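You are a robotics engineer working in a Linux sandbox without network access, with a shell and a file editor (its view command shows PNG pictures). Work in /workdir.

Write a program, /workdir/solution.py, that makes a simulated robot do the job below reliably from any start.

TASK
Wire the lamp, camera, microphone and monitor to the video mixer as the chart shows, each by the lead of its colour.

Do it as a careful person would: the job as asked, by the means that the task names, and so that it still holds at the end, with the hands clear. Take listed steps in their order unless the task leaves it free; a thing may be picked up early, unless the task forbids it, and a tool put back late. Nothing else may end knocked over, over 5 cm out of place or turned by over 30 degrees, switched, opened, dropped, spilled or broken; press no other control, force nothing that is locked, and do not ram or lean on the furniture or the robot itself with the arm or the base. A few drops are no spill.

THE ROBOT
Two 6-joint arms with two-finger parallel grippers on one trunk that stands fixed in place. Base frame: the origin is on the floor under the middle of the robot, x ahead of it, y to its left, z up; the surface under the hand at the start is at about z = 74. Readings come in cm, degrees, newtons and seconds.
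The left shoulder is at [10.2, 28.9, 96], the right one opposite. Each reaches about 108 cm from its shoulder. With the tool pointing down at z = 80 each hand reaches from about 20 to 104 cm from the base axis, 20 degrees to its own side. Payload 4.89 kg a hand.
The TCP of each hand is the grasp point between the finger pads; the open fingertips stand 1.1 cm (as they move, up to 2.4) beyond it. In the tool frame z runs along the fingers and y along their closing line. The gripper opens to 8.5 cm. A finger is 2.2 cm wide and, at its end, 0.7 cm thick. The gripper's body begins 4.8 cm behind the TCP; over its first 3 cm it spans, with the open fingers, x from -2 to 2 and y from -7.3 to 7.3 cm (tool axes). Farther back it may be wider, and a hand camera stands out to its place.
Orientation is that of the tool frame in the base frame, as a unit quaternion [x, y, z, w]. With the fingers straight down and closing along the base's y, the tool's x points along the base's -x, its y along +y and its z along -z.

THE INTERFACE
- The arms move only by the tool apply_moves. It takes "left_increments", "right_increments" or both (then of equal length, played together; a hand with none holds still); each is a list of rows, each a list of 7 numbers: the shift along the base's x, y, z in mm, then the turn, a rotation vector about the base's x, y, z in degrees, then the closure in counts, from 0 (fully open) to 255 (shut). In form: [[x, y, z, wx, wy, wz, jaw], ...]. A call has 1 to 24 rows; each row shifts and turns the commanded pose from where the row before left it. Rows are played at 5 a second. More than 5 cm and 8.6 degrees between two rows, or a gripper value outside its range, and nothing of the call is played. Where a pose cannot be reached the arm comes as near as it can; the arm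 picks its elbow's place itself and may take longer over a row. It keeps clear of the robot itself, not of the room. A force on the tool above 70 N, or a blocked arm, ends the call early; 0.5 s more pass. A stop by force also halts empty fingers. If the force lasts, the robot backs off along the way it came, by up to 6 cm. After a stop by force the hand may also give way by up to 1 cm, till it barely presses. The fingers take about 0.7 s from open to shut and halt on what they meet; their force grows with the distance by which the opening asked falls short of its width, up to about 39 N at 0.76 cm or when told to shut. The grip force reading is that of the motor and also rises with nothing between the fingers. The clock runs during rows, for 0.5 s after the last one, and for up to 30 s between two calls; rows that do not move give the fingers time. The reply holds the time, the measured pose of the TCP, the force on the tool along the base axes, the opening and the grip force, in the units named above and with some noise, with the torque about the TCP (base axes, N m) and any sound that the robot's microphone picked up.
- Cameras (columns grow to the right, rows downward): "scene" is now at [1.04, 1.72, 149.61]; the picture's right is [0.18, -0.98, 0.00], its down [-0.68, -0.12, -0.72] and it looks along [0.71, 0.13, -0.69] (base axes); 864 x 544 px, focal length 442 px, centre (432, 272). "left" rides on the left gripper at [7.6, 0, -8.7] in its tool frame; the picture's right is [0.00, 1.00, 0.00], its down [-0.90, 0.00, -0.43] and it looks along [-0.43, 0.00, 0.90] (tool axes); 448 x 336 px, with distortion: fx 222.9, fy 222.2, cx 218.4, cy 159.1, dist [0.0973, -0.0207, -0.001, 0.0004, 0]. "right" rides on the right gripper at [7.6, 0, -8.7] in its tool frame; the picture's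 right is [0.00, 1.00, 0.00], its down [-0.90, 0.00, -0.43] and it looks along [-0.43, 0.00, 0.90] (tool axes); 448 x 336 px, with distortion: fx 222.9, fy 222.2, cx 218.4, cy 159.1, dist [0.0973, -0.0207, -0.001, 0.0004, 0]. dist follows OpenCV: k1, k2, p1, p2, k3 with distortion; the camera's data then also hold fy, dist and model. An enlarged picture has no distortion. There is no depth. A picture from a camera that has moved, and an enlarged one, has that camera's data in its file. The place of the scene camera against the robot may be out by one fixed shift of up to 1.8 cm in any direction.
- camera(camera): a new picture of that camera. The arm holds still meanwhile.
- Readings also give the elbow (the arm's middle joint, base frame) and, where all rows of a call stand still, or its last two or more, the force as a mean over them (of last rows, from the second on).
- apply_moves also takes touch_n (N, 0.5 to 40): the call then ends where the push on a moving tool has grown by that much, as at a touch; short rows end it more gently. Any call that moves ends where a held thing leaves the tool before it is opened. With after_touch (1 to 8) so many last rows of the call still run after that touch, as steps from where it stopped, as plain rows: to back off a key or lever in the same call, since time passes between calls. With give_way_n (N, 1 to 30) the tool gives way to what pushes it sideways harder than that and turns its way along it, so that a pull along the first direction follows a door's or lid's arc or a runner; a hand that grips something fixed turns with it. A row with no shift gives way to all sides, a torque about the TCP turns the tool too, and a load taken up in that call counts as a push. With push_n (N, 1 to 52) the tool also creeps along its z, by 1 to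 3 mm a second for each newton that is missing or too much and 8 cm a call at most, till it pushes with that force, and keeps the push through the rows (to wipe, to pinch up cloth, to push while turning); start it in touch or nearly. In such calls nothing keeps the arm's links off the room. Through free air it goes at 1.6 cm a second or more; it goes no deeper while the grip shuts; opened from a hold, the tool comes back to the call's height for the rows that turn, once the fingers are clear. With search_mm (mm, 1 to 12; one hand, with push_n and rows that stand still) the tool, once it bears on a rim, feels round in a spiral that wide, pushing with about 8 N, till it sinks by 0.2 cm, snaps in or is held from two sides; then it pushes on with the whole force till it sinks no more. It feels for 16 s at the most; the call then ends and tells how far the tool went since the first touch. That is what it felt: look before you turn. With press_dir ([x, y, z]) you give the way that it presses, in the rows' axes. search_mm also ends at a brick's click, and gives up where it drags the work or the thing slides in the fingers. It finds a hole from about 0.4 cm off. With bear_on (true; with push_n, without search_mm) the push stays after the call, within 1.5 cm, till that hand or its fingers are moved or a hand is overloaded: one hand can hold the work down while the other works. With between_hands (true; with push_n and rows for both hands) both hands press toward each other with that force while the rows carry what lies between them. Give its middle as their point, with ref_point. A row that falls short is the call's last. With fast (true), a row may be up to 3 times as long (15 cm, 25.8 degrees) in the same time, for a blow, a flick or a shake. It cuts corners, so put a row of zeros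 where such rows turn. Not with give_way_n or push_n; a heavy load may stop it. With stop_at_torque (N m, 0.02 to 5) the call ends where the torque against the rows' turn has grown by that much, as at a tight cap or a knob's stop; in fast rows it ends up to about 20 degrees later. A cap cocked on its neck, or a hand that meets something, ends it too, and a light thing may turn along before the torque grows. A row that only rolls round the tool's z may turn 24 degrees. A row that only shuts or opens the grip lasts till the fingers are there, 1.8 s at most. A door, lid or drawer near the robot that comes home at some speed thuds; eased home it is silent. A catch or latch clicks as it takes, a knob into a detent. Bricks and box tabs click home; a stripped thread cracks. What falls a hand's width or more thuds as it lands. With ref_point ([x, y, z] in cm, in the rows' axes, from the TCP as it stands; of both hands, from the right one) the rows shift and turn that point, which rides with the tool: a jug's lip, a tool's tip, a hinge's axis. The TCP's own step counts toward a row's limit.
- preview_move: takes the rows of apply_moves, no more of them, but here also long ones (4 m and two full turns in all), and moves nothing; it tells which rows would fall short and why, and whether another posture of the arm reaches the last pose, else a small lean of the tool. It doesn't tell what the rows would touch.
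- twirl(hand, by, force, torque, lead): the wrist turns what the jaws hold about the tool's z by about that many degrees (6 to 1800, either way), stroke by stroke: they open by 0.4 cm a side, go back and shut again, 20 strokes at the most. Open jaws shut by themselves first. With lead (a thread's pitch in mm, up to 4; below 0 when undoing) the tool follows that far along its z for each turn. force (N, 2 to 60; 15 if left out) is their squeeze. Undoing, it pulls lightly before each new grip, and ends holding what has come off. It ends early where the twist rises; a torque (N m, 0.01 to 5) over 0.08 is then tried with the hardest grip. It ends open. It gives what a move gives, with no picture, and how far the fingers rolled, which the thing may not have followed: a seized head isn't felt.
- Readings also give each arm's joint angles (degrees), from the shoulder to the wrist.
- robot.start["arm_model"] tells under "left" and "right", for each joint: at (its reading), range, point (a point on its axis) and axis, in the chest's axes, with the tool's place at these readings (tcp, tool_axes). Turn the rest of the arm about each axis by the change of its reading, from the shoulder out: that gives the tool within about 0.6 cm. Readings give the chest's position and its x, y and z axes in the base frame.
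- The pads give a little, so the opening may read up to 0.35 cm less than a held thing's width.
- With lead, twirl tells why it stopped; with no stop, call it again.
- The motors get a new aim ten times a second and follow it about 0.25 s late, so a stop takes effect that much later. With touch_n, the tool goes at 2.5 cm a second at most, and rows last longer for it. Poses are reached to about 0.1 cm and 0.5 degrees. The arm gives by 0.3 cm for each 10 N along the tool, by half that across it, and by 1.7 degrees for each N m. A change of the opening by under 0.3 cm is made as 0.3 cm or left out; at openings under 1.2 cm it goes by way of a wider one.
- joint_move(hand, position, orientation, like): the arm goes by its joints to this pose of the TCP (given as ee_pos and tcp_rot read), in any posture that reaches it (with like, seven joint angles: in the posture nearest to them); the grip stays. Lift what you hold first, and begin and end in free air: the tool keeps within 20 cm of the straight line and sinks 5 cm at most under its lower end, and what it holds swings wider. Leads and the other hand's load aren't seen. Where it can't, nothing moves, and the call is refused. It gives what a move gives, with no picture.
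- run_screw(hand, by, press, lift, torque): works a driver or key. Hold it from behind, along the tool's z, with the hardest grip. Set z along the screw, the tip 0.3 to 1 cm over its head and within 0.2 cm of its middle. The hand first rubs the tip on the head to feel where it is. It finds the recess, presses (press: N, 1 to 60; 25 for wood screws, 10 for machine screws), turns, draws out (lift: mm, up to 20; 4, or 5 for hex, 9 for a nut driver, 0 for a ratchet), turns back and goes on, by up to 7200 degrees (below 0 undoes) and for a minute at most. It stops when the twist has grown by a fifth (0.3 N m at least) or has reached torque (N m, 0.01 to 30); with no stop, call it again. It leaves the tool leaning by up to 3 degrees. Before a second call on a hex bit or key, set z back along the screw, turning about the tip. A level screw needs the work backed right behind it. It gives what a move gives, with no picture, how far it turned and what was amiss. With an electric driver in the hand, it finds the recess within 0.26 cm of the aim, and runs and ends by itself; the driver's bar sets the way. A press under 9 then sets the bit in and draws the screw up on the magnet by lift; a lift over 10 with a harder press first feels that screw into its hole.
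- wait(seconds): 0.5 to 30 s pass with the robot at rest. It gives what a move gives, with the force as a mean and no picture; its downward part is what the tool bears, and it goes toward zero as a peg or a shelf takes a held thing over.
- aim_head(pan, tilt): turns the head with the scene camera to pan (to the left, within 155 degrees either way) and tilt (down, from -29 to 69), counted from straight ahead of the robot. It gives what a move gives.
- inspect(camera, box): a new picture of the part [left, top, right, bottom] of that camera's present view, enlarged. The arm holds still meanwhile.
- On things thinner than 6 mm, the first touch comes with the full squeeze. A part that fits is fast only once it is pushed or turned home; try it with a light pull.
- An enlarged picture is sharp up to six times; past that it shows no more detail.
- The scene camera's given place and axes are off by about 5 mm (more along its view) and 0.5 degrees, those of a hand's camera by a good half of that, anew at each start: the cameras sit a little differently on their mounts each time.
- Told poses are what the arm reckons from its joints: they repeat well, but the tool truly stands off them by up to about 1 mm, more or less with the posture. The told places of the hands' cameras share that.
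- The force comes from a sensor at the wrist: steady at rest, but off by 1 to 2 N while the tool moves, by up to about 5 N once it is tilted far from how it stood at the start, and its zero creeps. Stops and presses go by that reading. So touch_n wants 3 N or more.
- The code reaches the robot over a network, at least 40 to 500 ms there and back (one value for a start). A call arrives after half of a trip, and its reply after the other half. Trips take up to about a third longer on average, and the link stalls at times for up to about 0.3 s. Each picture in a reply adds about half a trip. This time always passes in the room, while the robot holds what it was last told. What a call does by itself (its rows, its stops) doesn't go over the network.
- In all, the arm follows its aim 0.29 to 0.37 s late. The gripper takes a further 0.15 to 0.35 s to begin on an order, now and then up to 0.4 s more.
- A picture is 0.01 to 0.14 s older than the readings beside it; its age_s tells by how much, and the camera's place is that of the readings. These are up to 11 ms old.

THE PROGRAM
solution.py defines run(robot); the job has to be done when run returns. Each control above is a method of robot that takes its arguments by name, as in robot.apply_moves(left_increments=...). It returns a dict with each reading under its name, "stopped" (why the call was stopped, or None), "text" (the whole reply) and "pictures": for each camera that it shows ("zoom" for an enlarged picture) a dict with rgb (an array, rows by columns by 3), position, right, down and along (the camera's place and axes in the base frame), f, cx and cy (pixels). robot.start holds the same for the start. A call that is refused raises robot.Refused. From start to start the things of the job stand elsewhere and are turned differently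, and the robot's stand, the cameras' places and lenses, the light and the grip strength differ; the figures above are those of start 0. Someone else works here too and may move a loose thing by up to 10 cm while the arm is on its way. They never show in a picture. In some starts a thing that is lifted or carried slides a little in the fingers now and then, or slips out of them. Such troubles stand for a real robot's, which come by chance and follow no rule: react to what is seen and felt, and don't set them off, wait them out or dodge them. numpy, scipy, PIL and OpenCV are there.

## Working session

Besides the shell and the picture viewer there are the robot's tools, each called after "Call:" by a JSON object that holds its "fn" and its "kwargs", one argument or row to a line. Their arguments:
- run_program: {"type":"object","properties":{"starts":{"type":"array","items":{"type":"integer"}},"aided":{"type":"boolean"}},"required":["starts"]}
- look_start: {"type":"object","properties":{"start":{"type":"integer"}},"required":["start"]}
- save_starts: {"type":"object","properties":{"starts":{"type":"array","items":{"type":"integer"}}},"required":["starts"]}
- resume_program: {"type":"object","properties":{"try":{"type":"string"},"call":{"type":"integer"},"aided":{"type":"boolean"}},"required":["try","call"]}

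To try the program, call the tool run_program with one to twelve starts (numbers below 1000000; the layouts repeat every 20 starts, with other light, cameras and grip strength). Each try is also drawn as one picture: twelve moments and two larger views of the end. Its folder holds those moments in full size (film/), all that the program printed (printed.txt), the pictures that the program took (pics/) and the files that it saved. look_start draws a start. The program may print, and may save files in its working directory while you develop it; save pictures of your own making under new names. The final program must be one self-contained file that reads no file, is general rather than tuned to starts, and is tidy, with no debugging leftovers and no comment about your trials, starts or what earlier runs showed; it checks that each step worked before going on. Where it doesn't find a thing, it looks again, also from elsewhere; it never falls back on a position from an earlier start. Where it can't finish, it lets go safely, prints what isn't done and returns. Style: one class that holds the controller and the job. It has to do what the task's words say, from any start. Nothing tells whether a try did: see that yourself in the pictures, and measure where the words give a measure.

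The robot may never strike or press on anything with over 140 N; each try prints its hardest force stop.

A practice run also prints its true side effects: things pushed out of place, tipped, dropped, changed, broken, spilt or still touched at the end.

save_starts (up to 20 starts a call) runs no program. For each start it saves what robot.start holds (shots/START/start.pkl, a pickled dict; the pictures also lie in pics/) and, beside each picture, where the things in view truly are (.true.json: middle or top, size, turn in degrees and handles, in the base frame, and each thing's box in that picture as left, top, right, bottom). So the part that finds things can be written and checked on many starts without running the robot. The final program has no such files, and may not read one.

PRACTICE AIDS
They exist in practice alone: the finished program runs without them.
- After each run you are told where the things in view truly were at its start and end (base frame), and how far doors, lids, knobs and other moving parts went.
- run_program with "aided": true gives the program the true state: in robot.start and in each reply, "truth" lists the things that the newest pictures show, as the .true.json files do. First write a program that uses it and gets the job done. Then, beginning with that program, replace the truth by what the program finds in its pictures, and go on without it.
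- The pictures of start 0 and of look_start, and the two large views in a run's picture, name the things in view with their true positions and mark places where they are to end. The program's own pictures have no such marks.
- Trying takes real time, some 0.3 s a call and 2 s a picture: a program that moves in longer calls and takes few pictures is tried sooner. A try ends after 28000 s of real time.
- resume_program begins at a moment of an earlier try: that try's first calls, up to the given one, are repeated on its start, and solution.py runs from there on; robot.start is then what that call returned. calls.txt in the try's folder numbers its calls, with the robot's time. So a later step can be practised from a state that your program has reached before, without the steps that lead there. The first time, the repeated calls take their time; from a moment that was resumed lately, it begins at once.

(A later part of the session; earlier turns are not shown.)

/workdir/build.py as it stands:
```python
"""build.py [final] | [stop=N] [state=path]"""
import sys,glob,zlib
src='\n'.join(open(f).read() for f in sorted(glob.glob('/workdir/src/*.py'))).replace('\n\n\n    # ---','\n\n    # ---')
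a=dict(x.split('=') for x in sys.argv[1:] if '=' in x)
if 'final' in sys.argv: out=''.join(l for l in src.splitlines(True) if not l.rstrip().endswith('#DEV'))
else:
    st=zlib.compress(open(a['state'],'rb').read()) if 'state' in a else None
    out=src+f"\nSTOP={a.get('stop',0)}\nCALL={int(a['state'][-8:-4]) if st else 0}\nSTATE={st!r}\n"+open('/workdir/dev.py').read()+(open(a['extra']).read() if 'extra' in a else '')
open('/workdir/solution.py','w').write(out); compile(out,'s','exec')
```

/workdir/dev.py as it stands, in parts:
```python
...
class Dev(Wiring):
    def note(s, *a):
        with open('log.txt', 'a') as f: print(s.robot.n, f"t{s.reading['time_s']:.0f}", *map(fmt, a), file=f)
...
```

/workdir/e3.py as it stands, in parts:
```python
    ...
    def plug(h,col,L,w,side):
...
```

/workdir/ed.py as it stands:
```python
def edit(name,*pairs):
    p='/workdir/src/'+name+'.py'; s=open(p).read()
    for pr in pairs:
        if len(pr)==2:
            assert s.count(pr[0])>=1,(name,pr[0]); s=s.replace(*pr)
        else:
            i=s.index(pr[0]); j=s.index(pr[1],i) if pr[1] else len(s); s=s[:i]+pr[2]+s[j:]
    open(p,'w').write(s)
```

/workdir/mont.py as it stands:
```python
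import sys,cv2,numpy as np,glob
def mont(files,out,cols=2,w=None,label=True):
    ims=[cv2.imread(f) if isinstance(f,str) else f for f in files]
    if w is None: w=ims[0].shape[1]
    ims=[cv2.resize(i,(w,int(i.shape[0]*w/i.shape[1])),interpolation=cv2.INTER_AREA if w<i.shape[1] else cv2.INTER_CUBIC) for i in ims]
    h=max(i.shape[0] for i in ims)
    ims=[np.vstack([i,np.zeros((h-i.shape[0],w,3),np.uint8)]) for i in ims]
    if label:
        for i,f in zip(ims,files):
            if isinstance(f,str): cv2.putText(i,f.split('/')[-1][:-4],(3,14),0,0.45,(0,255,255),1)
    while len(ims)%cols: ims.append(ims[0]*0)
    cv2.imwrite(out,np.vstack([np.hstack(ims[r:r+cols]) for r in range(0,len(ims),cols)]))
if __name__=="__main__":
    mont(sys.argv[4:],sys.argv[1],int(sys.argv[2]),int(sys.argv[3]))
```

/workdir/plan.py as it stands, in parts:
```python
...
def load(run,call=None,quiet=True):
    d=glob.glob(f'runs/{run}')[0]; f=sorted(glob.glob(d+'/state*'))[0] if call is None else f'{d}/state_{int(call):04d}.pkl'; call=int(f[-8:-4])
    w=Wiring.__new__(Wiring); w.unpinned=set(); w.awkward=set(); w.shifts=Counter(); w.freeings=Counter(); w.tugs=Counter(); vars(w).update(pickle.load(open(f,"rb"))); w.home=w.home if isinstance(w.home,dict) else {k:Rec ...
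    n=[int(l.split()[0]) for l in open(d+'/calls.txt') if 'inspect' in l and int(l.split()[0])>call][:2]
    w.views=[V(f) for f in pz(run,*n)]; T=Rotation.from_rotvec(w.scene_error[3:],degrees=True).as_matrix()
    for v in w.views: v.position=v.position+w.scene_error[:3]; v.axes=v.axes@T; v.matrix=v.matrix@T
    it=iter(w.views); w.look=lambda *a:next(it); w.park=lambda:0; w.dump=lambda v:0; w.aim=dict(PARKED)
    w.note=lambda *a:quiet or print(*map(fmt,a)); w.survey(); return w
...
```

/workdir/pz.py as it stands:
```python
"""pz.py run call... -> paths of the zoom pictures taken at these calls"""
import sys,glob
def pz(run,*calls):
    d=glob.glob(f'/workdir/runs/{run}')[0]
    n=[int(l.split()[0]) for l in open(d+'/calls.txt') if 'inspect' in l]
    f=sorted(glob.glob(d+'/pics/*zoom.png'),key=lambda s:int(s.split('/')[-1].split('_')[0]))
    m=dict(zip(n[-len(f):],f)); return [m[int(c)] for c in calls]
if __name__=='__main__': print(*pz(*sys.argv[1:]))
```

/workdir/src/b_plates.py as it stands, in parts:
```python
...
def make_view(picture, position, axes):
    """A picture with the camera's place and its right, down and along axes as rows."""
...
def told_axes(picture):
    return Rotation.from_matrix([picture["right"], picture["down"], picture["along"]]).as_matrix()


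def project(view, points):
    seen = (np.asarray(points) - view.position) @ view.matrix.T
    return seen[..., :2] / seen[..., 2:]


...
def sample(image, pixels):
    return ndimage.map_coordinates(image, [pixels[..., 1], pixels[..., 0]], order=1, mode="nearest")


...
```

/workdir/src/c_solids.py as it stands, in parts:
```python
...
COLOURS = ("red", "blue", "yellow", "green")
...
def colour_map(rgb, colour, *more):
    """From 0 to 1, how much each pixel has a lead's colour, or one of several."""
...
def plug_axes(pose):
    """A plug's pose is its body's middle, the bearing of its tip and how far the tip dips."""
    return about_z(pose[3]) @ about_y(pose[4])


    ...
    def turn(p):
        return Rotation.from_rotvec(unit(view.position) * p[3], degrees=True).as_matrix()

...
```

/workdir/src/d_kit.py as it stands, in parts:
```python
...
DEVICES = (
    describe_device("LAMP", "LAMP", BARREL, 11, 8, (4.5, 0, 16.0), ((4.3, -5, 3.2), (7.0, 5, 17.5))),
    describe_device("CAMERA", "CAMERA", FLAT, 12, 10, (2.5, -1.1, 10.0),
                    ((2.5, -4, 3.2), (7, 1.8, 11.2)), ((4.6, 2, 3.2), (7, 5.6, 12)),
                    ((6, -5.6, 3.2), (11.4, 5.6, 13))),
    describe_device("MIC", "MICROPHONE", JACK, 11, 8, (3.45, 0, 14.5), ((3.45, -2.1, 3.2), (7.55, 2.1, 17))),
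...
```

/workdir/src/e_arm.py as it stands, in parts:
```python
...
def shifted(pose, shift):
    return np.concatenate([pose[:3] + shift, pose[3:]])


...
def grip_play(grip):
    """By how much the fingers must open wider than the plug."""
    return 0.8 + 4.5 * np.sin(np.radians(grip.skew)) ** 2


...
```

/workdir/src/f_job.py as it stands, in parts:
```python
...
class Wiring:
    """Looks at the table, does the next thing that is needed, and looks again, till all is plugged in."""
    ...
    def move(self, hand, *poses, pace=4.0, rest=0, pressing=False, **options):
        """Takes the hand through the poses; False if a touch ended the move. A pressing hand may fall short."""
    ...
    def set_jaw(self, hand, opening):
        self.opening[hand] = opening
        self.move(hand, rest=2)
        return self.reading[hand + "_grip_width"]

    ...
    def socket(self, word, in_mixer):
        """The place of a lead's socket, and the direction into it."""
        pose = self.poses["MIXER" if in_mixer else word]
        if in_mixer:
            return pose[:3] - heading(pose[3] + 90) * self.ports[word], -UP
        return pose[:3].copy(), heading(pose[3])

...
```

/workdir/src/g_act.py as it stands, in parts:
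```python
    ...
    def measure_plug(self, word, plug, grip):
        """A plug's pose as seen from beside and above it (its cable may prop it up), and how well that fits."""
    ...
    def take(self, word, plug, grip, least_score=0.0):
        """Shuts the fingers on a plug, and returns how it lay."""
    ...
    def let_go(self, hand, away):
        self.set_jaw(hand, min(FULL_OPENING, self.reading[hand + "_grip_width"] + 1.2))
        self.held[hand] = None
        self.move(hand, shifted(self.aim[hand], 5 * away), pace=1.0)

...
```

```bash
cd /workdir && python - <<'E'
from ed import edit
edit('f_job',("LEAD_SPAN, PATIENCE, MOST_STEPS = 31.0, 8, 50","LEAD_SPAN, DRAG_LIFT, PATIENCE, MOST_STEPS = 31.0, 1.8, 8, 50"))
E
python plan.py 025_start366:58 025_start372:352 025_start376:302 024_start352:290; python build.py state=runs/025_start366/state_0058.pkl stop=90
```

```text
025_start366:58 0.1 tug (CAMERA, left, [54.89 8.54 76.53 -37.33 0 0], [66.18 4.45 76.53 -37.33 0 0]) [] []
025_start372:352 0.1 shift (CAMERA, [70.94 26.04 74.68 170.47 0], <left True 0 0.20 0 0>, [56.94 26.04 76.68 0 -0 0]) [] []
025_start376:302 0.0 None None [] []
024_start352:290 0.6 connect (LAMP, True, [64.97 49.39 74.61 131.13 0], <left True 28 0.15 0 0>) [] [('LAM', ['LAMP'])]
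```

Call:
{"fn": "resume_program", "kwargs": {
  "try": "025_start366",
  "call": 58
}}

```text
start 366: the program ran to its end; ended at 208 s after 40 calls; force stops 0; side effects: none; picture: runs/029_start366/film.png
truly, at the start (base frame, cm): red lead middle [72.4, 28.3, 74.5]; red plug middle [67.3, 30.0, 74.6], turned -93.0 degrees; red plug middle [66.6, 16.0, 74.6], turned -93.0 degrees; blue lead middle [70.1, 11.9, 74.5]; blue plug middle [66.0, 24.5, 74.6], turned -123.0 degrees; blue plug middle [58.4, 12.8, 74.6], turned -123.0 degrees; yellow lead middle [75.3, 4.6, 74.3]; yellow plug middle [64.6, -1.9, 74.6], turned -93.0 degrees; yellow plug middle [65.2, 12.1, 74.6], turned -93.0 degrees; green lead middle [70.6, -23.7, 74.3]; green plug middle [63.0, -31.2, 74.6], turned -73.0 degrees; green plug middle [59.0, -17.8, 74.6], turned -73.0 degrees; field monitor middle [81.1, -24.6, 83.0], turned -89.0 degrees; desk microphone middle [79.3, -11.6, 84.0], turned -91.0 degrees; video lamp middle [80.1, 36.9, 84.2], turned -87.0 degrees; video camera middle [79.6, 23.6, 82.0], turned -87.0 degrees
truly, at the end (base frame, cm): red lead middle [72.4, 28.3, 74.5]; red plug middle [67.3, 30.0, 74.6], turned -93.0 degrees; red plug middle [66.6, 16.0, 74.6], turned -93.0 degrees; blue lead middle [70.5, 10.0, 74.6]; blue plug middle [65.8, 24.4, 74.6], turned -135.0 degrees; blue plug middle [58.9, 7.8, 74.6], turned -112.0 degrees; yellow lead middle [68.7, 9.0, 74.3]; yellow plug middle [64.3, -2.2, 74.6], turned -61.0 degrees; yellow plug middle [54.4, 11.5, 74.6], turned -75.0 degrees; green lead middle [70.6, -19.0, 74.9]; green plug middle [74.0, -24.7, 77.0], turned 91.0 degrees; green plug middle [58.8, -17.4, 74.6], turned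 -53.0 degrees; field monitor middle [81.1, -24.6, 83.0], turned -89.0 degrees; desk microphone middle [79.3, -11.6, 84.0], turned -91.0 degrees; video mixer middle [81.9, 5.3, 76.4], turned -89.0 degrees; wiring chart middle [103.2, 0.3, 87.3], turned -85.0 degrees
truly, parts that move: brown carton right bottom flap turns from 90 (shut) to 0 (open) degrees: -0 at the start, -0 to -0 on the way, -0 at the end
Stopped: dev stop
Not plugged in: LAMP lead at the device, LAMP lead at the mixer, CAMERA lead at the device, CAMERA lead at the mixer, MIC lead at the device, MIC lead at the mixer, MONITOR lead at the mixer
```

```bash
cd /workdir && grep -E "STEP|TROUBLE|SOUND|lead CAM|cable" runs/029*/log.txt | cut -c1-200; python mont.py my/a.png 2 700 $(ls runs/029*/sv_*|head -2)
```

```text
62 t136 lead CAMERA ([65.76 24.28 74.63 136.09 0], [46.91 11.45 74.63 168.84 0]) (37.79, 37.79) ()
62 t136 STEP tug CAMERA left [54.49 8.85 76.53 -37.95 0 0] [65.84 4.95 76.53 -37.95 0 0]
65 t148 cable 0.25
74 t166 lead CAMERA ([65.7 24.3 74.63 135.19 0], [58.74 7.71 74.63 158.85 0]) (40.54, 40.54) ()
74 t166 STEP connect MONITOR False [62.92 -31.25 74.63 196.7 0] <right False 20 0.15 0 0>
```

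View /workdir/my/a.png

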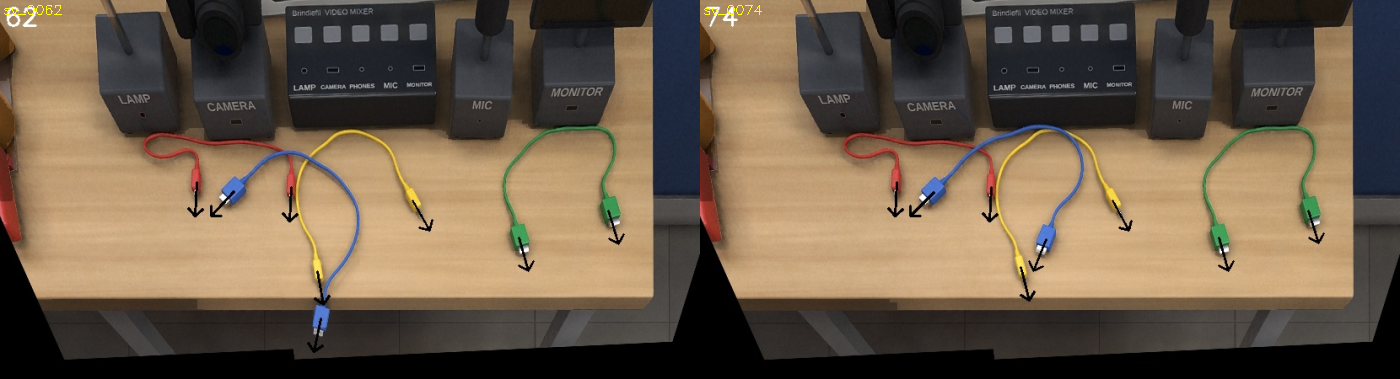

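```bash
cd /workdir && python - <<'E'
from ed import edit
edit('g_act',("self.set_jaw(hand, 0) < 0.15","self.set_jaw(hand, 0) < 0.1"))
E
cat > x1.py <<'E'
def _lg(s, hand, away):
    for (w, m), seat in s.home.items():
        if seat.hold is s.held[hand]:
            s.move(hand, shifted(s.aim[hand], -s.socket(w, m)[1] * (1.1 if m else .65)), pace=0.3, pressing=True)
    Wiring.let_go(s, hand, away)
Dev.let_go = _lg
E
python build.py extra=x1.py
```

```text
(no output)
```

Call:
{"fn": "run_program", "kwargs": {
  "starts": [381]
}}

```text
start 381: the program ran to its end; ended at 1740 s after 955 calls; force stops 2, the hardest at 70 N; side effects: fk blue lead a on the floor; fk blue lead b on the floor; picture: runs/030_start381/film.png
truly, at the start (base frame, cm): red lead middle [70.3, 39.9, 74.3]; red plug middle [58.9, 44.9, 74.6], turned -79.0 degrees; red plug middle [61.5, 31.2, 74.6], turned -79.0 degrees; blue lead middle [76.2, 13.5, 74.3]; blue plug middle [67.3, 22.2, 74.6], turned -100.0 degrees; blue plug middle [64.9, 8.4, 74.6], turned -100.0 degrees; yellow lead middle [70.5, -12.4, 74.3]; yellow plug middle [64.0, -23.1, 74.6], turned -66.0 degrees; yellow plug middle [58.1, -10.4, 74.6], turned -66.0 degrees; green lead middle [66.8, -27.4, 74.3]; green plug middle [57.2, -35.1, 74.6], turned -86.0 degrees; green plug middle [56.1, -21.2, 74.6], turned -85.0 degrees; desk microphone middle [84.0, -11.9, 84.0], turned -90.0 degrees; field monitor middle [86.3, -26.5, 83.0], turned -104.0 degrees; video mixer middle [83.8, 5.0, 76.4], turned -91.0 degrees
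truly, at the end (base frame, cm): red lead middle [78.0, 24.8, 80.2]; red plug middle [77.0, 35.9, 77.0], turned 100.0 degrees; red plug middle [81.0, 13.0, 80.3], turned -91.0 degrees; blue lead middle [13.5, 53.8, 0.9]; blue plug middle [17.3, 47.3, 0.6], turned 59.0 degrees; blue plug middle [16.6, 51.6, 0.6], turned -97.0 degrees; yellow lead middle [79.1, -3.3, 81.9]; yellow plug middle [77.8, -11.9, 77.0], turned 91.0 degrees; yellow plug middle [80.8, 1.0, 80.1], turned -92.0 degrees; green lead middle [80.0, -12.3, 84.0]; green plug middle [79.5, -24.7, 77.1], turned 74.0 degrees; green plug middle [80.7, -3.0, 80.4], turned -92.0 degrees; brown carton right bottom flap middle [61.5, 81.5, 74.6], turned to -0.0 degrees (shut 90.0, open 0.0)
truly, parts that move: brown carton right bottom flap turns from 90 (shut) to 0 (open) degrees: -0 at the start, -0 to -0 on the way, -0 at the end; brown carton right wall turns from 90 (shut) to 0 (open) degrees: 2 at the start, 2 to 2 on the way, 2 at the end
CAMERA lead: the plug did not go in
CAMERA lead: stopped in row 2 (left hand): the force on the tool passed its limit at 70 N (the readings are from after the stop); the commanded pose is now the measured one
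CAMERA lead: the plug did not go in
CAMERA lead: the plug did not go in
CAMERA lead: the fingers missed the blue cable
CAMERA lead: stopped in row 2 (left hand): the force on the tool passed its limit at 70 N (the readings are from after the stop); the commanded pose is now the measured one
CAMERA lead: the fingers missed the blue plug
Not plugged in: CAMERA lead at the device, CAMERA lead at the mixer
```

```bash
cd /workdir && grep -E "STEP|TROUBLE|SOUND|seated| press " runs/030*/log.txt | cut -c1-90
```

```text
32 t61 STEP free CAMERA [64.96 8.31 74.55 170.65 0] <right True -20 0.20 0 0> ((MIXER, 0, 
74 t152 STEP connect MIC False [64.34 -23.11 74.55 204 0] <right False 20 0.15 0 0>
104 t203 seated? MIC False (0.33, 0.33) 0.97 0.97
104 t203 STEP press_home MIC False
110 t218 press 0.30 [-7.3 -0.2 0.5] 0.07
111 t219 press 0.50 [-7.2 -0.2 0.5] 0.29
112 t220 press 0.70 [-13 -1.1 1.5] 0.31
113 t221 press 0.90 [-13.4 -0.3 -0.1] 0.45
114 t222 press 1.10 [-13.8 1.1 0.5] 0.64
115 t223 press 1.30 [-9.3 2.1 -0.5] 0.98
121 t232 STEP connect LAMP False [58.76 44.9 74.55 190.69 0] <left False 20 0.15 0 0>
149 t280 seated? LAMP False (0.31, 0.31) 0.99 0.99
149 t280 STEP press_home LAMP False
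155 t298 press 0.30 [-6.7 -2 1] 0.13
156 t298 press 0.50 [-7.2 -2.2 1.3] 0.31
157 t300 press 0.70 [-12.2 -2.6 1.9] 0.32
158 t300 press 0.90 [-16.2 -2.7 2.7] 0.43
164 t309 STEP connect CAMERA False [53.4 8.24 74.55 177.83 0] <left False 20 0.15 0 0>
187 t352 SOUND left heard: pop [72.75 23.4 79.06 -0.88 19.96 0]
191 t358 seated? CAMERA False (-0.08, -0.08) 0.00 0.00
191 t358 STEP tug CAMERA left [68.72 18.04 76.45 -77.58 0 0] [71.64 6.4 76.45 -77.58 0 0]
203 t387 STEP connect CAMERA False [67.45 15.8 74.55 136.49 0] <left False 20 0.15 0 0>
233 t435 TROUBLE the plug did not go in
241 t452 STEP connect MONITOR False [57.38 -35.33 74.55 185.03 0] <right False 20 0.15 0 0
268 t503 seated? MONITOR False (0.29, 0.29) 1.00 1.00
268 t503 STEP press_home MONITOR False
274 t518 press 0.30 [-5.8 3.9 0.6] 0.01
275 t519 press 0.50 [-7 3.2 0.4] 0.18
276 t520 press 0.70 [-8.7 3.3 2.4] 0.35
277 t521 press 0.90 [-15.1 3.7 3.4] 0.37
283 t530 STEP shift CAMERA [67.25 15.98 74.55 135.57 0] <left True 0 0.50 0 0> [56.25 15.9
299 t562 STEP connect CAMERA False [56.56 16.02 74.55 176.03 0] <left False 20 0.15 0 0>
321 t606 SOUND left heard: pop [73.5 23.4 79.02 -0.93 19.94 0]
326 t613 seated? CAMERA False (3.04, 3.04) 0.19 0.19
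326 t613 STEP shift CAMERA [68.03 22.07 74.55 155.42 0] <left True 0 0.20 0 0> [57.03 22.0
342 t644 STEP connect CAMERA False [57.22 22.03 74.55 180.32 0] <left False 20 0.15 0 0>
365 t686 SOUND left heard: pop [73.68 23.39 79.14 -0.98 20.01 0]
369 t692 seated? CAMERA False (0.38, 0.38) 0.16 0.16
369 t692 STEP connect CAMERA False [73.77 23.64 74.55 357.45 0] <left False 20 0.15 0 0>
378 t711 TROUBLE stopped in row 2 (left hand): the force on the tool passed its limit at 7
383 t718 STEP shift CAMERA [66.11 26.32 74.55 496.59 0] <left True 0 0.50 0 0> [58.11 26.3
399 t750 STEP connect CAMERA False [69.74 25.07 74.55 337.4 0] <left False 20 0.15 0 0>
442 t815 TROUBLE the plug did not go in
450 t827 STEP shift CAMERA [63.99 27.34 74.55 146.94 0] <left True 0 0.50 0 0> [55.99 27.3
466 t857 STEP connect CAMERA False [56.62 27.39 74.55 160.42 0] <left False 20 0.15 0 0>
489 t899 SOUND left heard: pop [73.95 23.53 79.05 -1.42 19.68 0]
493 t905 seated? CAMERA False (0.32, 0.32) 0.19 0.19
493 t905 STEP connect CAMERA False [74.57 23.36 74.55 -5.62 0] <right False 20 0.15 0 0>
519 t948 seated? CAMERA False (0.19, 0.19) 1.00 1.00
519 t948 STEP connect LAMP True [61.14 30.75 74.55 155.07 0] <left True 34 0.15 0 0>
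546 t992 seated? LAMP True (0.23, 0.23) 0.99 0.99
546 t992 seated? CAMERA False (0.17, 0.17) 1.00 1.00
546 t992 STEP press_home LAMP True
552 t1008 press 0.30 [-0.5 0.3 4.8] 0.03
553 t1009 press 0.50 [-0.4 0.5 7.1] 0.05
554 t1010 press 0.70 [-0.1 0.5 6.9] 0.26
555 t1011 press 0.90 [-0.9 0.7 9.2] 0.36
556 t1012 press 1.10 [-3.7 1 13] 0.36
562 t1021 seated? CAMERA False (0.17, 0.17) 1.00 1.00
562 t1021 STEP connect MONITOR True [55.72 -20.59 74.55 248.99 0] <right True 34 0.15 0 0>
585 t1063 SOUND right heard: pop [78.67 -2.99 82.45 -0.87 56.17 0]
588 t1071 SOUND right heard: thud [38 -56 103 0 0 0]
590 t1071 seated? CAMERA False (0.17, 0.17) 1.00 1.00
590 t1071 seated? MONITOR True (0.00, 0.27) 0.00 0.00
590 t1071 STEP connect MONITOR True [53.73 -18.73 74.55 230.63 0] <right True 34 0.15 0 0>
617 t1117 seated? CAMERA False (0.17, 0.17) 1.00 1.00
617 t1117 seated? MONITOR True (0.36, 0.36) 1.00 1.00
617 t1117 STEP press_home MONITOR True
623 t1133 press 0.30 [-0.2 -4.2 1.4] 0.08
624 t1134 press 0.50 [-0.2 -4 2.6] 0.08
625 t1135 press 0.70 [-1.6 -4.4 5.2] 0.11
626 t1136 press 0.90 [-1.5 -4.4 8.2] 0.16
627 t1137 press 1.10 [-1.4 -3.1 8.3] 0.36
628 t1138 press 1.30 [-1.7 -3.1 9.5] 0.44
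634 t1149 seated? CAMERA False (0.17, 0.17) 1.00 1.00
634 t1149 STEP connect MIC True [59.83 -9.94 74.55 301.62 0] <right True 34 0.15 0 0>
671 t1210 seated? CAMERA False (0.17, 0.17) 1.00 1.00
671 t1210 seated? MIC True (0.30, 0.30) 0.96 0.96
671 t1210 STEP press_home MIC True
677 t1226 press 0.30 [2.1 0.3 5.3] 0.01
678 t1227 press 0.50 [2.2 0.9 7.3] 0.09
679 t1228 press 0.70 [-0.2 -0.9 7.2] 0.33
680 t1229 press 0.90 [-1.3 -1.2 11.5] 0.36
681 t1230 press 1.10 [-1.1 0.4 12.8] 0.37
687 t1240 seated? CAMERA False (0.17, 0.17) 1.00 1.00
687 t1240 STEP shift CAMERA [65.79 20.59 74.55 290.6 0] <left True 0 0.50 0 0> [57.79 20.5
703 t1271 seated? CAMERA False (0.21, 0.21) 1.00 1.00
703 t1271 STEP press_home CAMERA False
709 t1288 press 0.30 [-5.9 -2 0.1] 0.03
710 t1289 press 0.50 [-7.7 -2.2 0.5] 0.20
711 t1290 press 0.70 [-11.1 -3.8 0.7] 0.34
712 t1291 press 0.90 [-13.8 -4.4 1.6] 0.35
713 t1292 press 1.10 [-15.2 -2.4 1] 0.46
720 t1304 STEP shift CAMERA [61.75 21.04 74.55 192.79 0] <left True 0 0.50 0 0> [56.75 21.
736 t1333 STEP connect CAMERA True [61.82 21.14 74.55 183.45 0] <left True 34 0.15 0 0>
781 t1403 TROUBLE the plug did not go in
789 t1418 STEP shift CAMERA [62.99 19.93 74.55 325.19 0] <left True 0 0.50 0 0> [58.99 13 
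805 t1451 STEP connect CAMERA True [58.96 13.99 74.55 135.01 0] <left True 34 0.15 0 0>
827 t1487 SOUND left heard: pop [78.66 9.06 82.24 -1.07 55.93 0]
832 t1496 seated? CAMERA True (0.23, 0.23) 0.00 0.00
832 t1496 STEP tug CAMERA left [69.39 18.48 76.45 82.12 0 0] [60.59 20.34 76.45 82.12 0 0]
835 t1508 TROUBLE the fingers missed the blue cable
840 t1516 STEP tug CAMERA left [71.7 14.73 76.45 -25.33 0 0] [58.14 6.25 76.45 -25.33 0 0]
845 t1534 SOUND left heard: pop [65.7 10.98 78.25 -25.33 0 0]
852 t1545 seated? CAMERA False (-0.02, -0.02) 0.00 0.00
852 t1545 STEP shift CAMERA [72.53 21.58 74.55 364.39 0] <left True 20 0.50 0 0> [60.14 26
869 t1580 STEP connect CAMERA False [59.84 26.19 74.55 483.74 0] <left False 20 0.15 0 0>
895 t1625 seated? CAMERA False (0.23, 0.23) 1.00 1.00
895 t1625 STEP press_home CAMERA False
901 t1639 press 0.30 [-7.5 -0.6 3] 0.05
902 t1640 press 0.50 [-7.3 -0.5 3.2] 0.28
903 t1641 press 0.70 [-12.7 0.2 3.7] 0.32
904 t1642 press 0.90 [-18.4 0.3 4.8] 0.32
910 t1651 STEP connect CAMERA True [68.54 20.2 74.55 298.21 0] <left True 34 0.15 0 0>
919 t1670 TROUBLE stopped in row 2 (left hand): the force on the tool passed its limit at 
924 t1679 STEP shift CAMERA [71.48 23.94 74.55 384.28 0] <left False 0 0.50 -35 0> [60.48 
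941 t1713 STEP connect CAMERA True [57.67 26.42 74.55 160.84 0] <left True 34 0.15 0 0>
950 t1732 TROUBLE the fingers missed the blue plug
953 t1739 SOUND left heard: pop, thud, thud [38 58 103 0 0 0]
955 t1739 seated? CAMERA False (0.00, 0.20) 0.00 0.00
```

```bash
cd /workdir && R=runs/030_start381; grep -E "^(37[3-9]|38[01]|91[4-9]|92[01]|94[5-9]|95[0-3]) " $R/moves.txt | cut -c1-130; grep -E "^(37[0-9]|91[0-9]|94[2-9]) " $R/log.txt | grep -E "pick|held" | cut -c1-200; python mont.py my/a.png 3 530 $R/sv_0369.jpg $R/sv_0910.jpg $R/sv_0941.jpg $R/sv_0832.jpg $(python pz.py 030_start381 945 947)
```

```text
374 l [72.9 23.7 81.7 -2.6 20 0] dev [-0.02 -0.07 -0.03] [-0.4 0.1 0] F [-1 -0 0]
376 l [72.9 23.7 79.2 -3.5 20 0] dev [-0.01 0.07 0.02] [0.1 0.1 -0.1] F [-1 -1 1]
377 l [72.9 23.7 76.7 -3.5 20 0] dev [0.03 0 0.06] [0.2 0.1 -0.1] F [-2 -0 2]
378 l [72.9 23.7 76.7 -3.5 20 0] dev [-0.07 -0.1 0.71] [-0.5 -0.7 -0.4] F [-0 -1 4] stops so far: 1, the hardest at 70 N stopped i
379 l [72.9 23.7 76.7 -3.5 20 0] dev [0.14 0.05 -0.11] [1 -0.1 0.2] F [-4 -1 11] stops so far: 1, the hardest at 70 N
380 l [72.9 23.7 81.7 -3.5 20 0] dev [-0.04 -0.07 -0.44] [-0.5 0.3 0.3] F [-1 -1 0] stops so far: 1, the hardest at 70 N
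381 l [38 58 103 0 0 0] dev [0.02 -0.02 -0.08] [-0.2 -0.1 -0.1] F [0 -1 -0] stops so far: 1, the hardest at 70 N
915 l [67.9 21.4 81.7 118.2 -34 0] dev [0.05 0.03 -0.08] [0.1 0.2 -0.4] F [-1 -2 -0] stops so far: 1, the hardest at 70 N
917 l [67.9 21.4 79.2 119.5 -34 0] dev [-0.05 0.01 0.06] [0.1 -0.1 0.3] F [-2 -2 0] stops so far: 1, the hardest at 70 N
918 l [67.9 21.4 76.7 119.5 -34 0] dev [0.01 0.02 -0.05] [0.1 0 0.2] F [-1 -2 1] stops so far: 1, the hardest at 70 N
919 l [67.9 21.4 76.7 119.5 -34 0] dev [0.12 0.01 -0.09] [-0.6 -0 -0.2] F [-0 -2 1] stops so far: 2, the hardest at 70 N stopped i
920 l [67.9 21.4 76.7 119.5 -34 0] dev [-0.07 -0.04 0.2] [0.1 0 0.2] F [-1 -2 0] stops so far: 2, the hardest at 70 N
921 l [67.9 21.4 81.7 119.5 -34 0] dev [-0.02 0.03 -0.07] [0.1 -0 -0.4] F [-2 -2 -0] stops so far: 2, the hardest at 70 N
946 l [58.9 26 81.7 -19.2 -34 0] dev [0.03 0.09 0.02] [-0 -0.1 0.3] F [0 -0 -3] stops so far: 2, the hardest at 70 N
948 l [58.8 26 79.2 -20.8 -34 0] dev [-0.02 -0.04 -0.01] [-0.1 0.2 -0.1] F [0 1 -2] stops so far: 2, the hardest at 70 N
949 l [58.8 26 77.8 -20.8 -34 0] dev [0.01 -0.07 -0.02] [-0.1 -0 -0.3] F [0 0 0] stops so far: 2, the hardest at 70 N stopped in r
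950 l [58.8 26 77.8 -20.8 -34 0] dev [0.03 0.01 -0.01] [-0.2 0.1 0.1] F [-0 -1 2] stops so far: 2, the hardest at 70 N
951 l [58.8 26 77.8 -20.8 -34 0] dev [0.03 0.01 0] [-0.2 0.1 0.1] F [0 0 -2] stops so far: 2, the hardest at 70 N
952 l [58.8 26 82.8 -20.8 -34 0] dev [-0.05 -0.01 -0.05] [0.3 0 -0.4] F [0 0 -3] stops so far: 2, the hardest at 70 N
953 l [38 58 103 0 0 0] dev [-0.03 -0.04 -0.02] [-0.2 -0.2 0.1] F [-1 -1 -1] heard: pop, thud, thud stops so far: 2, the hardest a
375 t705 pick CAMERA <left False 20 0.15 0 0> [-0.03 -0.01 0 -0.96 0] propped [0.04 -0.01 -0.04 -0.05 0.2] 0.46
916 t1665 pick CAMERA <left True 34 0.15 0 0> [0.02 0.02 0 1.27 0] propped [0.01 -0 -0.01 0.12 -0.48] 0.44
947 t1725 pick CAMERA <left True 34 0.15 0 0> [-0.15 0.01 0 -1.65 0] propped [-0.01 0 0.02 0.02 2.15] 0.39
```

View /workdir/my/a.png

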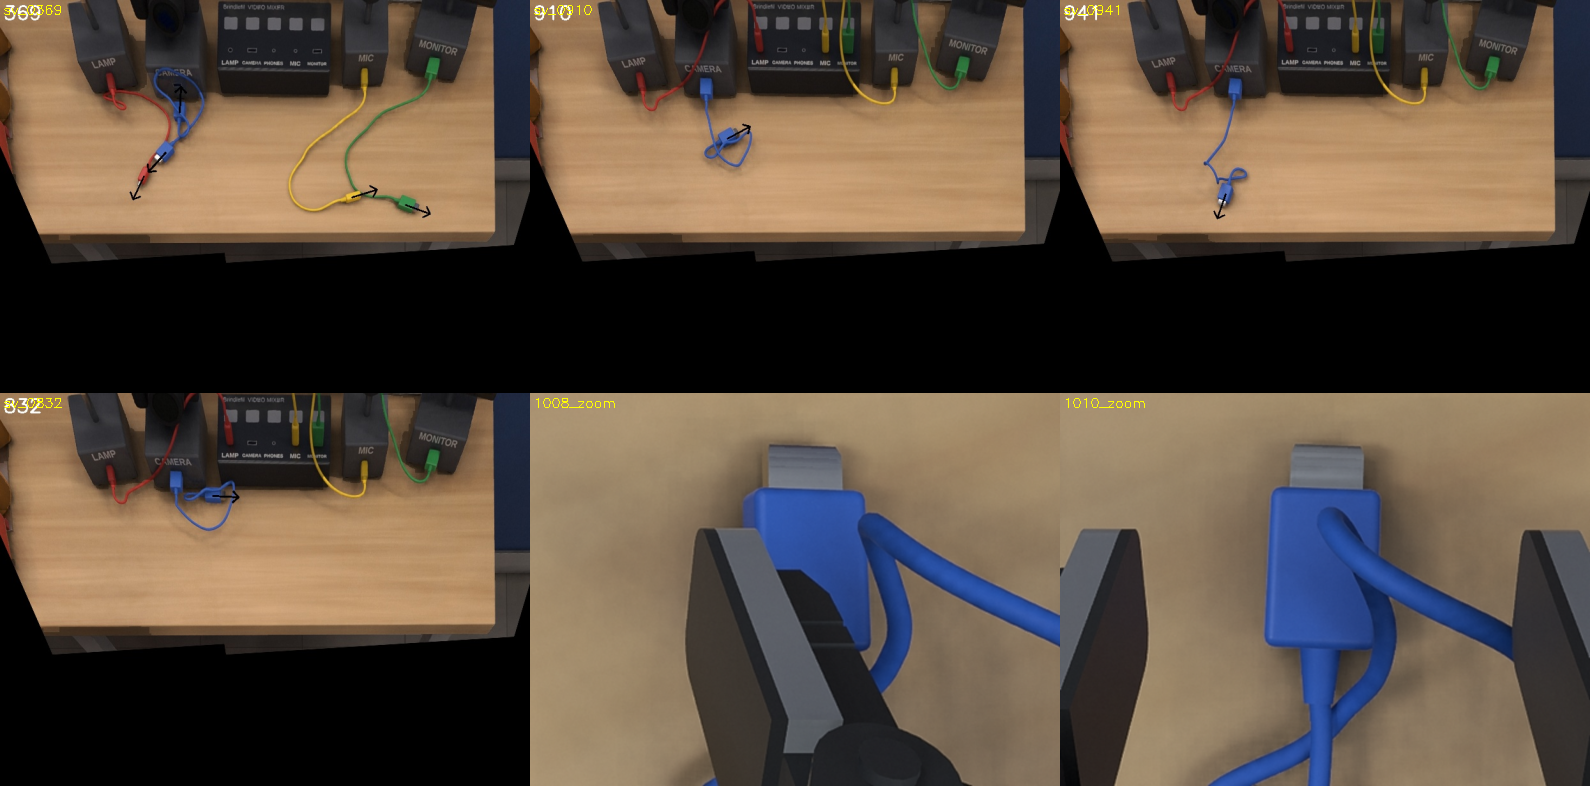

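```bash
cd /workdir && R=runs/030_start381; grep -E "^(378|919) " $R/moves.txt | cut -c90-400; grep -E "^ *(377|378|379|918|919|920) " $R/calls.txt | cut -c1-250; python mont.py my/a.png 4 400 $(python pz.py 030_start381 373 375 914 916)
```

```text
 so far: 1, the hardest at 70 N stopped in row 2 (left hand): the force on the tool passed its limit at 70 N (the readings are from after the stop); the commanded pose is now the measured one
 so far: 2, the hardest at 70 N stopped in row 2 (left hand): the force on the tool passed its limit at 70 N (the readings are from after the stop); the commanded pose is now the measured one
377 709.5 s apply_moves
378 710.8 s apply_moves
379 712.0 s apply_moves
918 1669.2 s apply_moves
919 1670.5 s apply_moves
920 1672.2 s apply_moves
```

View /workdir/my/a.png

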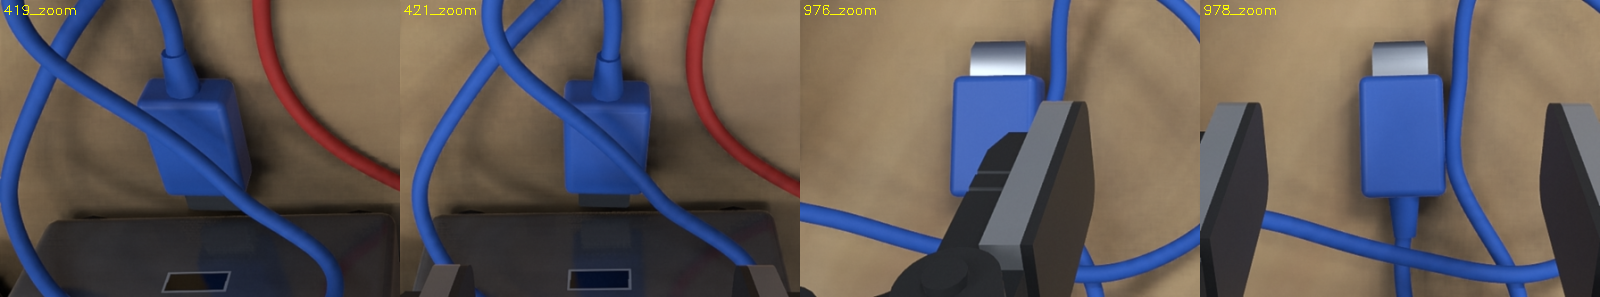

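```bash
cd /workdir && cat > t23.py <<'E'
from plan import *
def handview(run,call,st,hand):
    f=pz(run,call)[0][:-4]; p=json.load(open(f+'.json')); p['rgb']=cv2.imread(f+'.png')[...,::-1]; p['position']=np.array(p['position'])
    lens=st['cameras'][hand]; turn,shift=st['mounts'][hand]; axes=told_axes(p).T@lens.axes; place=(lens.position-shift)@turn
    return make_view(p,p['position']+axes@(place-lens.position),lens.axes@turn@axes.T)
if __name__=='__main__':
  out=[]
  for d in sorted(glob.glob('runs/02[45]_*')+glob.glob('runs/030*')):
    run=d[5:]; st=pickle.load(open(sorted(glob.glob(d+'/state*'))[0],'rb')); row=None
    for l in open(d+'/log.txt'):
        w=l.split(); A=[np.array(a.split(),float) for a in __import__('re').findall(r'\[([^\]]*)\]',l)] if w[2] in('STEP','pick') else 0
        if w[2]=='STEP': row=None; con=w[3]=='connect'; plug=A[0] if con else 0
        elif w[2]=='pick' and con:
            word=w[3]; kind={t.word:t for t in DEVICES}[word].plug; seen=plug+A[0]; v=handview(run,int(w[0]),st,w[4][1:])
            pts=np.array([list(product(np.arange(-1.2,1.3,.2),s*(kind.width/2+np.arange(.2,.9,.15)),[0])) for s in(-1,1)])@plug_axes(seen).T+seen[:3]
            c=(sample(colour_map(v.rgb,*COLOURS),project(v,pts))>.5).mean(axis=1).max()
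            row=[round(float(c),2),run[-3:],w[0],word[:3],'']; out.append(row)
        elif row and w[2] in('miss','TROUBLE'): row[-1]+='m' if w[2]=='miss' else ' '+' '.join(w[4:8])
  print(len(out),'clean',sum(r[0]<=.05 for r in out)); [print(*r) for r in sorted(out)[::-1] if r[0]>.05 or ' ' in r[-1]]
E
python t23.py
```

```text
179 clean 169
0.6 381 405 CAM mmmmmmmmm plug did not go
0.46 381 916 CAM  in row 2 (left
0.4 345 391 CAM  blue plug is not
0.4 345 320 CAM mmmmmmmmm plug did not go
0.32 381 947 CAM  fingers missed the blue
0.22 381 209 CAM mmm plug did not go
0.2 381 742 CAM mmmmmmmmm plug did not go
0.15 381 349 CAM 
0.09 381 375 CAM  in row 2 (left
0.09 378 328 MIC mmmmmmmmm plug did not go
0.05 378 298 MIC  fingers closed to 1.68
0.05 366 95 CAM  blue plug does not
0.02 352 257 LAM  fingers closed to 1.68
0.0 378 121 MIC m plug did not go
0.0 376 122 LAM  red plug does not
0.0 375 210 LAM m plug did not go
0.0 372 235 MON  green plug does not
0.0 357 253 MIC  socket of the MIXER
0.0 357 146 MON mmmmmmmmm plug did not go
0.0 352 285 LAM  fingers closed to 1.68
0.0 352 271 LAM  fingers closed to 1.68
0.0 352 243 LAM  fingers closed to 1.68
0.0 352 229 LAM  fingers closed to 1.68
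0.0 352 150 LAM  socket of the LAMP
0.0 345 189 MON mmmmmmmmm plug did not go
```

```bash
cd /workdir && python - <<'E'
from ed import edit
edit('g_act',
('''        """A plug's pose as seen from beside and above it (its cable may prop it up), and how well that fits."""''',
 '''        """From beside and above a plug, which its cable may prop up: its pose, how well that fits, and any clutter."""'''),
("""        self.note('pick', word, grip, flat - plug, 'propped', propped - flat, score)  #DEV
        return flat if abs(propped[4]) < 2.5 and propped[2] - flat[2] < 0.25 else propped, score
""","""        seen = flat if abs(propped[4]) < 2.5 and propped[2] - flat[2] < 0.25 else propped
        flank = np.array(list(product(np.arange(-1.2, 1.3, 0.2), kind.width / 2 + np.arange(0.2, 0.9, 0.15), [0])))
        flanks = project(views[1], seen[:3] + np.array([flank, -flank]) @ plug_axes(seen).T)
        clutter = np.mean(sample(colour_map(views[1].rgb, *COLOURS), flanks) > 0.5, axis=1).max()
        self.note('pick', word, grip, flat - plug, 'propped', propped - flat, clutter, score)  #DEV
        return seen, score, clutter
"""),
("    def take(self","        if score < 0.2:",'''    def take(self, word, plug, grip, strict=False):
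        """Shuts the fingers on a plug, and returns how it lay."""
        hand, colour, width = grip.hand, self.colours[word], self.things[word].plug.width
        seen, score, clutter = self.measure_plug(word, plug, grip)
        if strict and score < 0.3 - 0.02 * self.setbacks[word]:
            raise RuntimeError(f"the {colour} plug does not show clearly")
        if clutter > 0.07:
            if strict and self.setbacks[word] < 5:
                raise RuntimeError(f"a cable lies against the {colour} plug")
            grip = grip._replace(floor=OVER_CABLES)
'''),
("self.things[word].plug.width + grip_play(grip), (0, 14, 20))","width + grip_play(grip), (0, 14, 20))"),
("""        hold.width = self.set_jaw(hand, 0)
""","""        for opening in (width + 0.3, width - 0.2, 0):
            hold.width = self.set_jaw(hand, opening)
"""),
("0.5 if crowded or abs(skew) > 45 else 0.2","OVER_CABLES if crowded or abs(skew) > 45 else 0.2"),
("""                for depth in np.arange(0.3, seat.gap + 1.0, 0.2):""","""                for depth in np.arange(0.3, seat.gap + (1.3 if in_mixer else 0.7), 0.2):"""),
("(18 if in_mixer else 14)","(18 if in_mixer else 15)"),
)
edit('e_arm',("STIFFNESS = 33.0","STIFFNESS, OVER_CABLES = 33.0, 0.55"))
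E
python build.py
```

```text
(no output)
```

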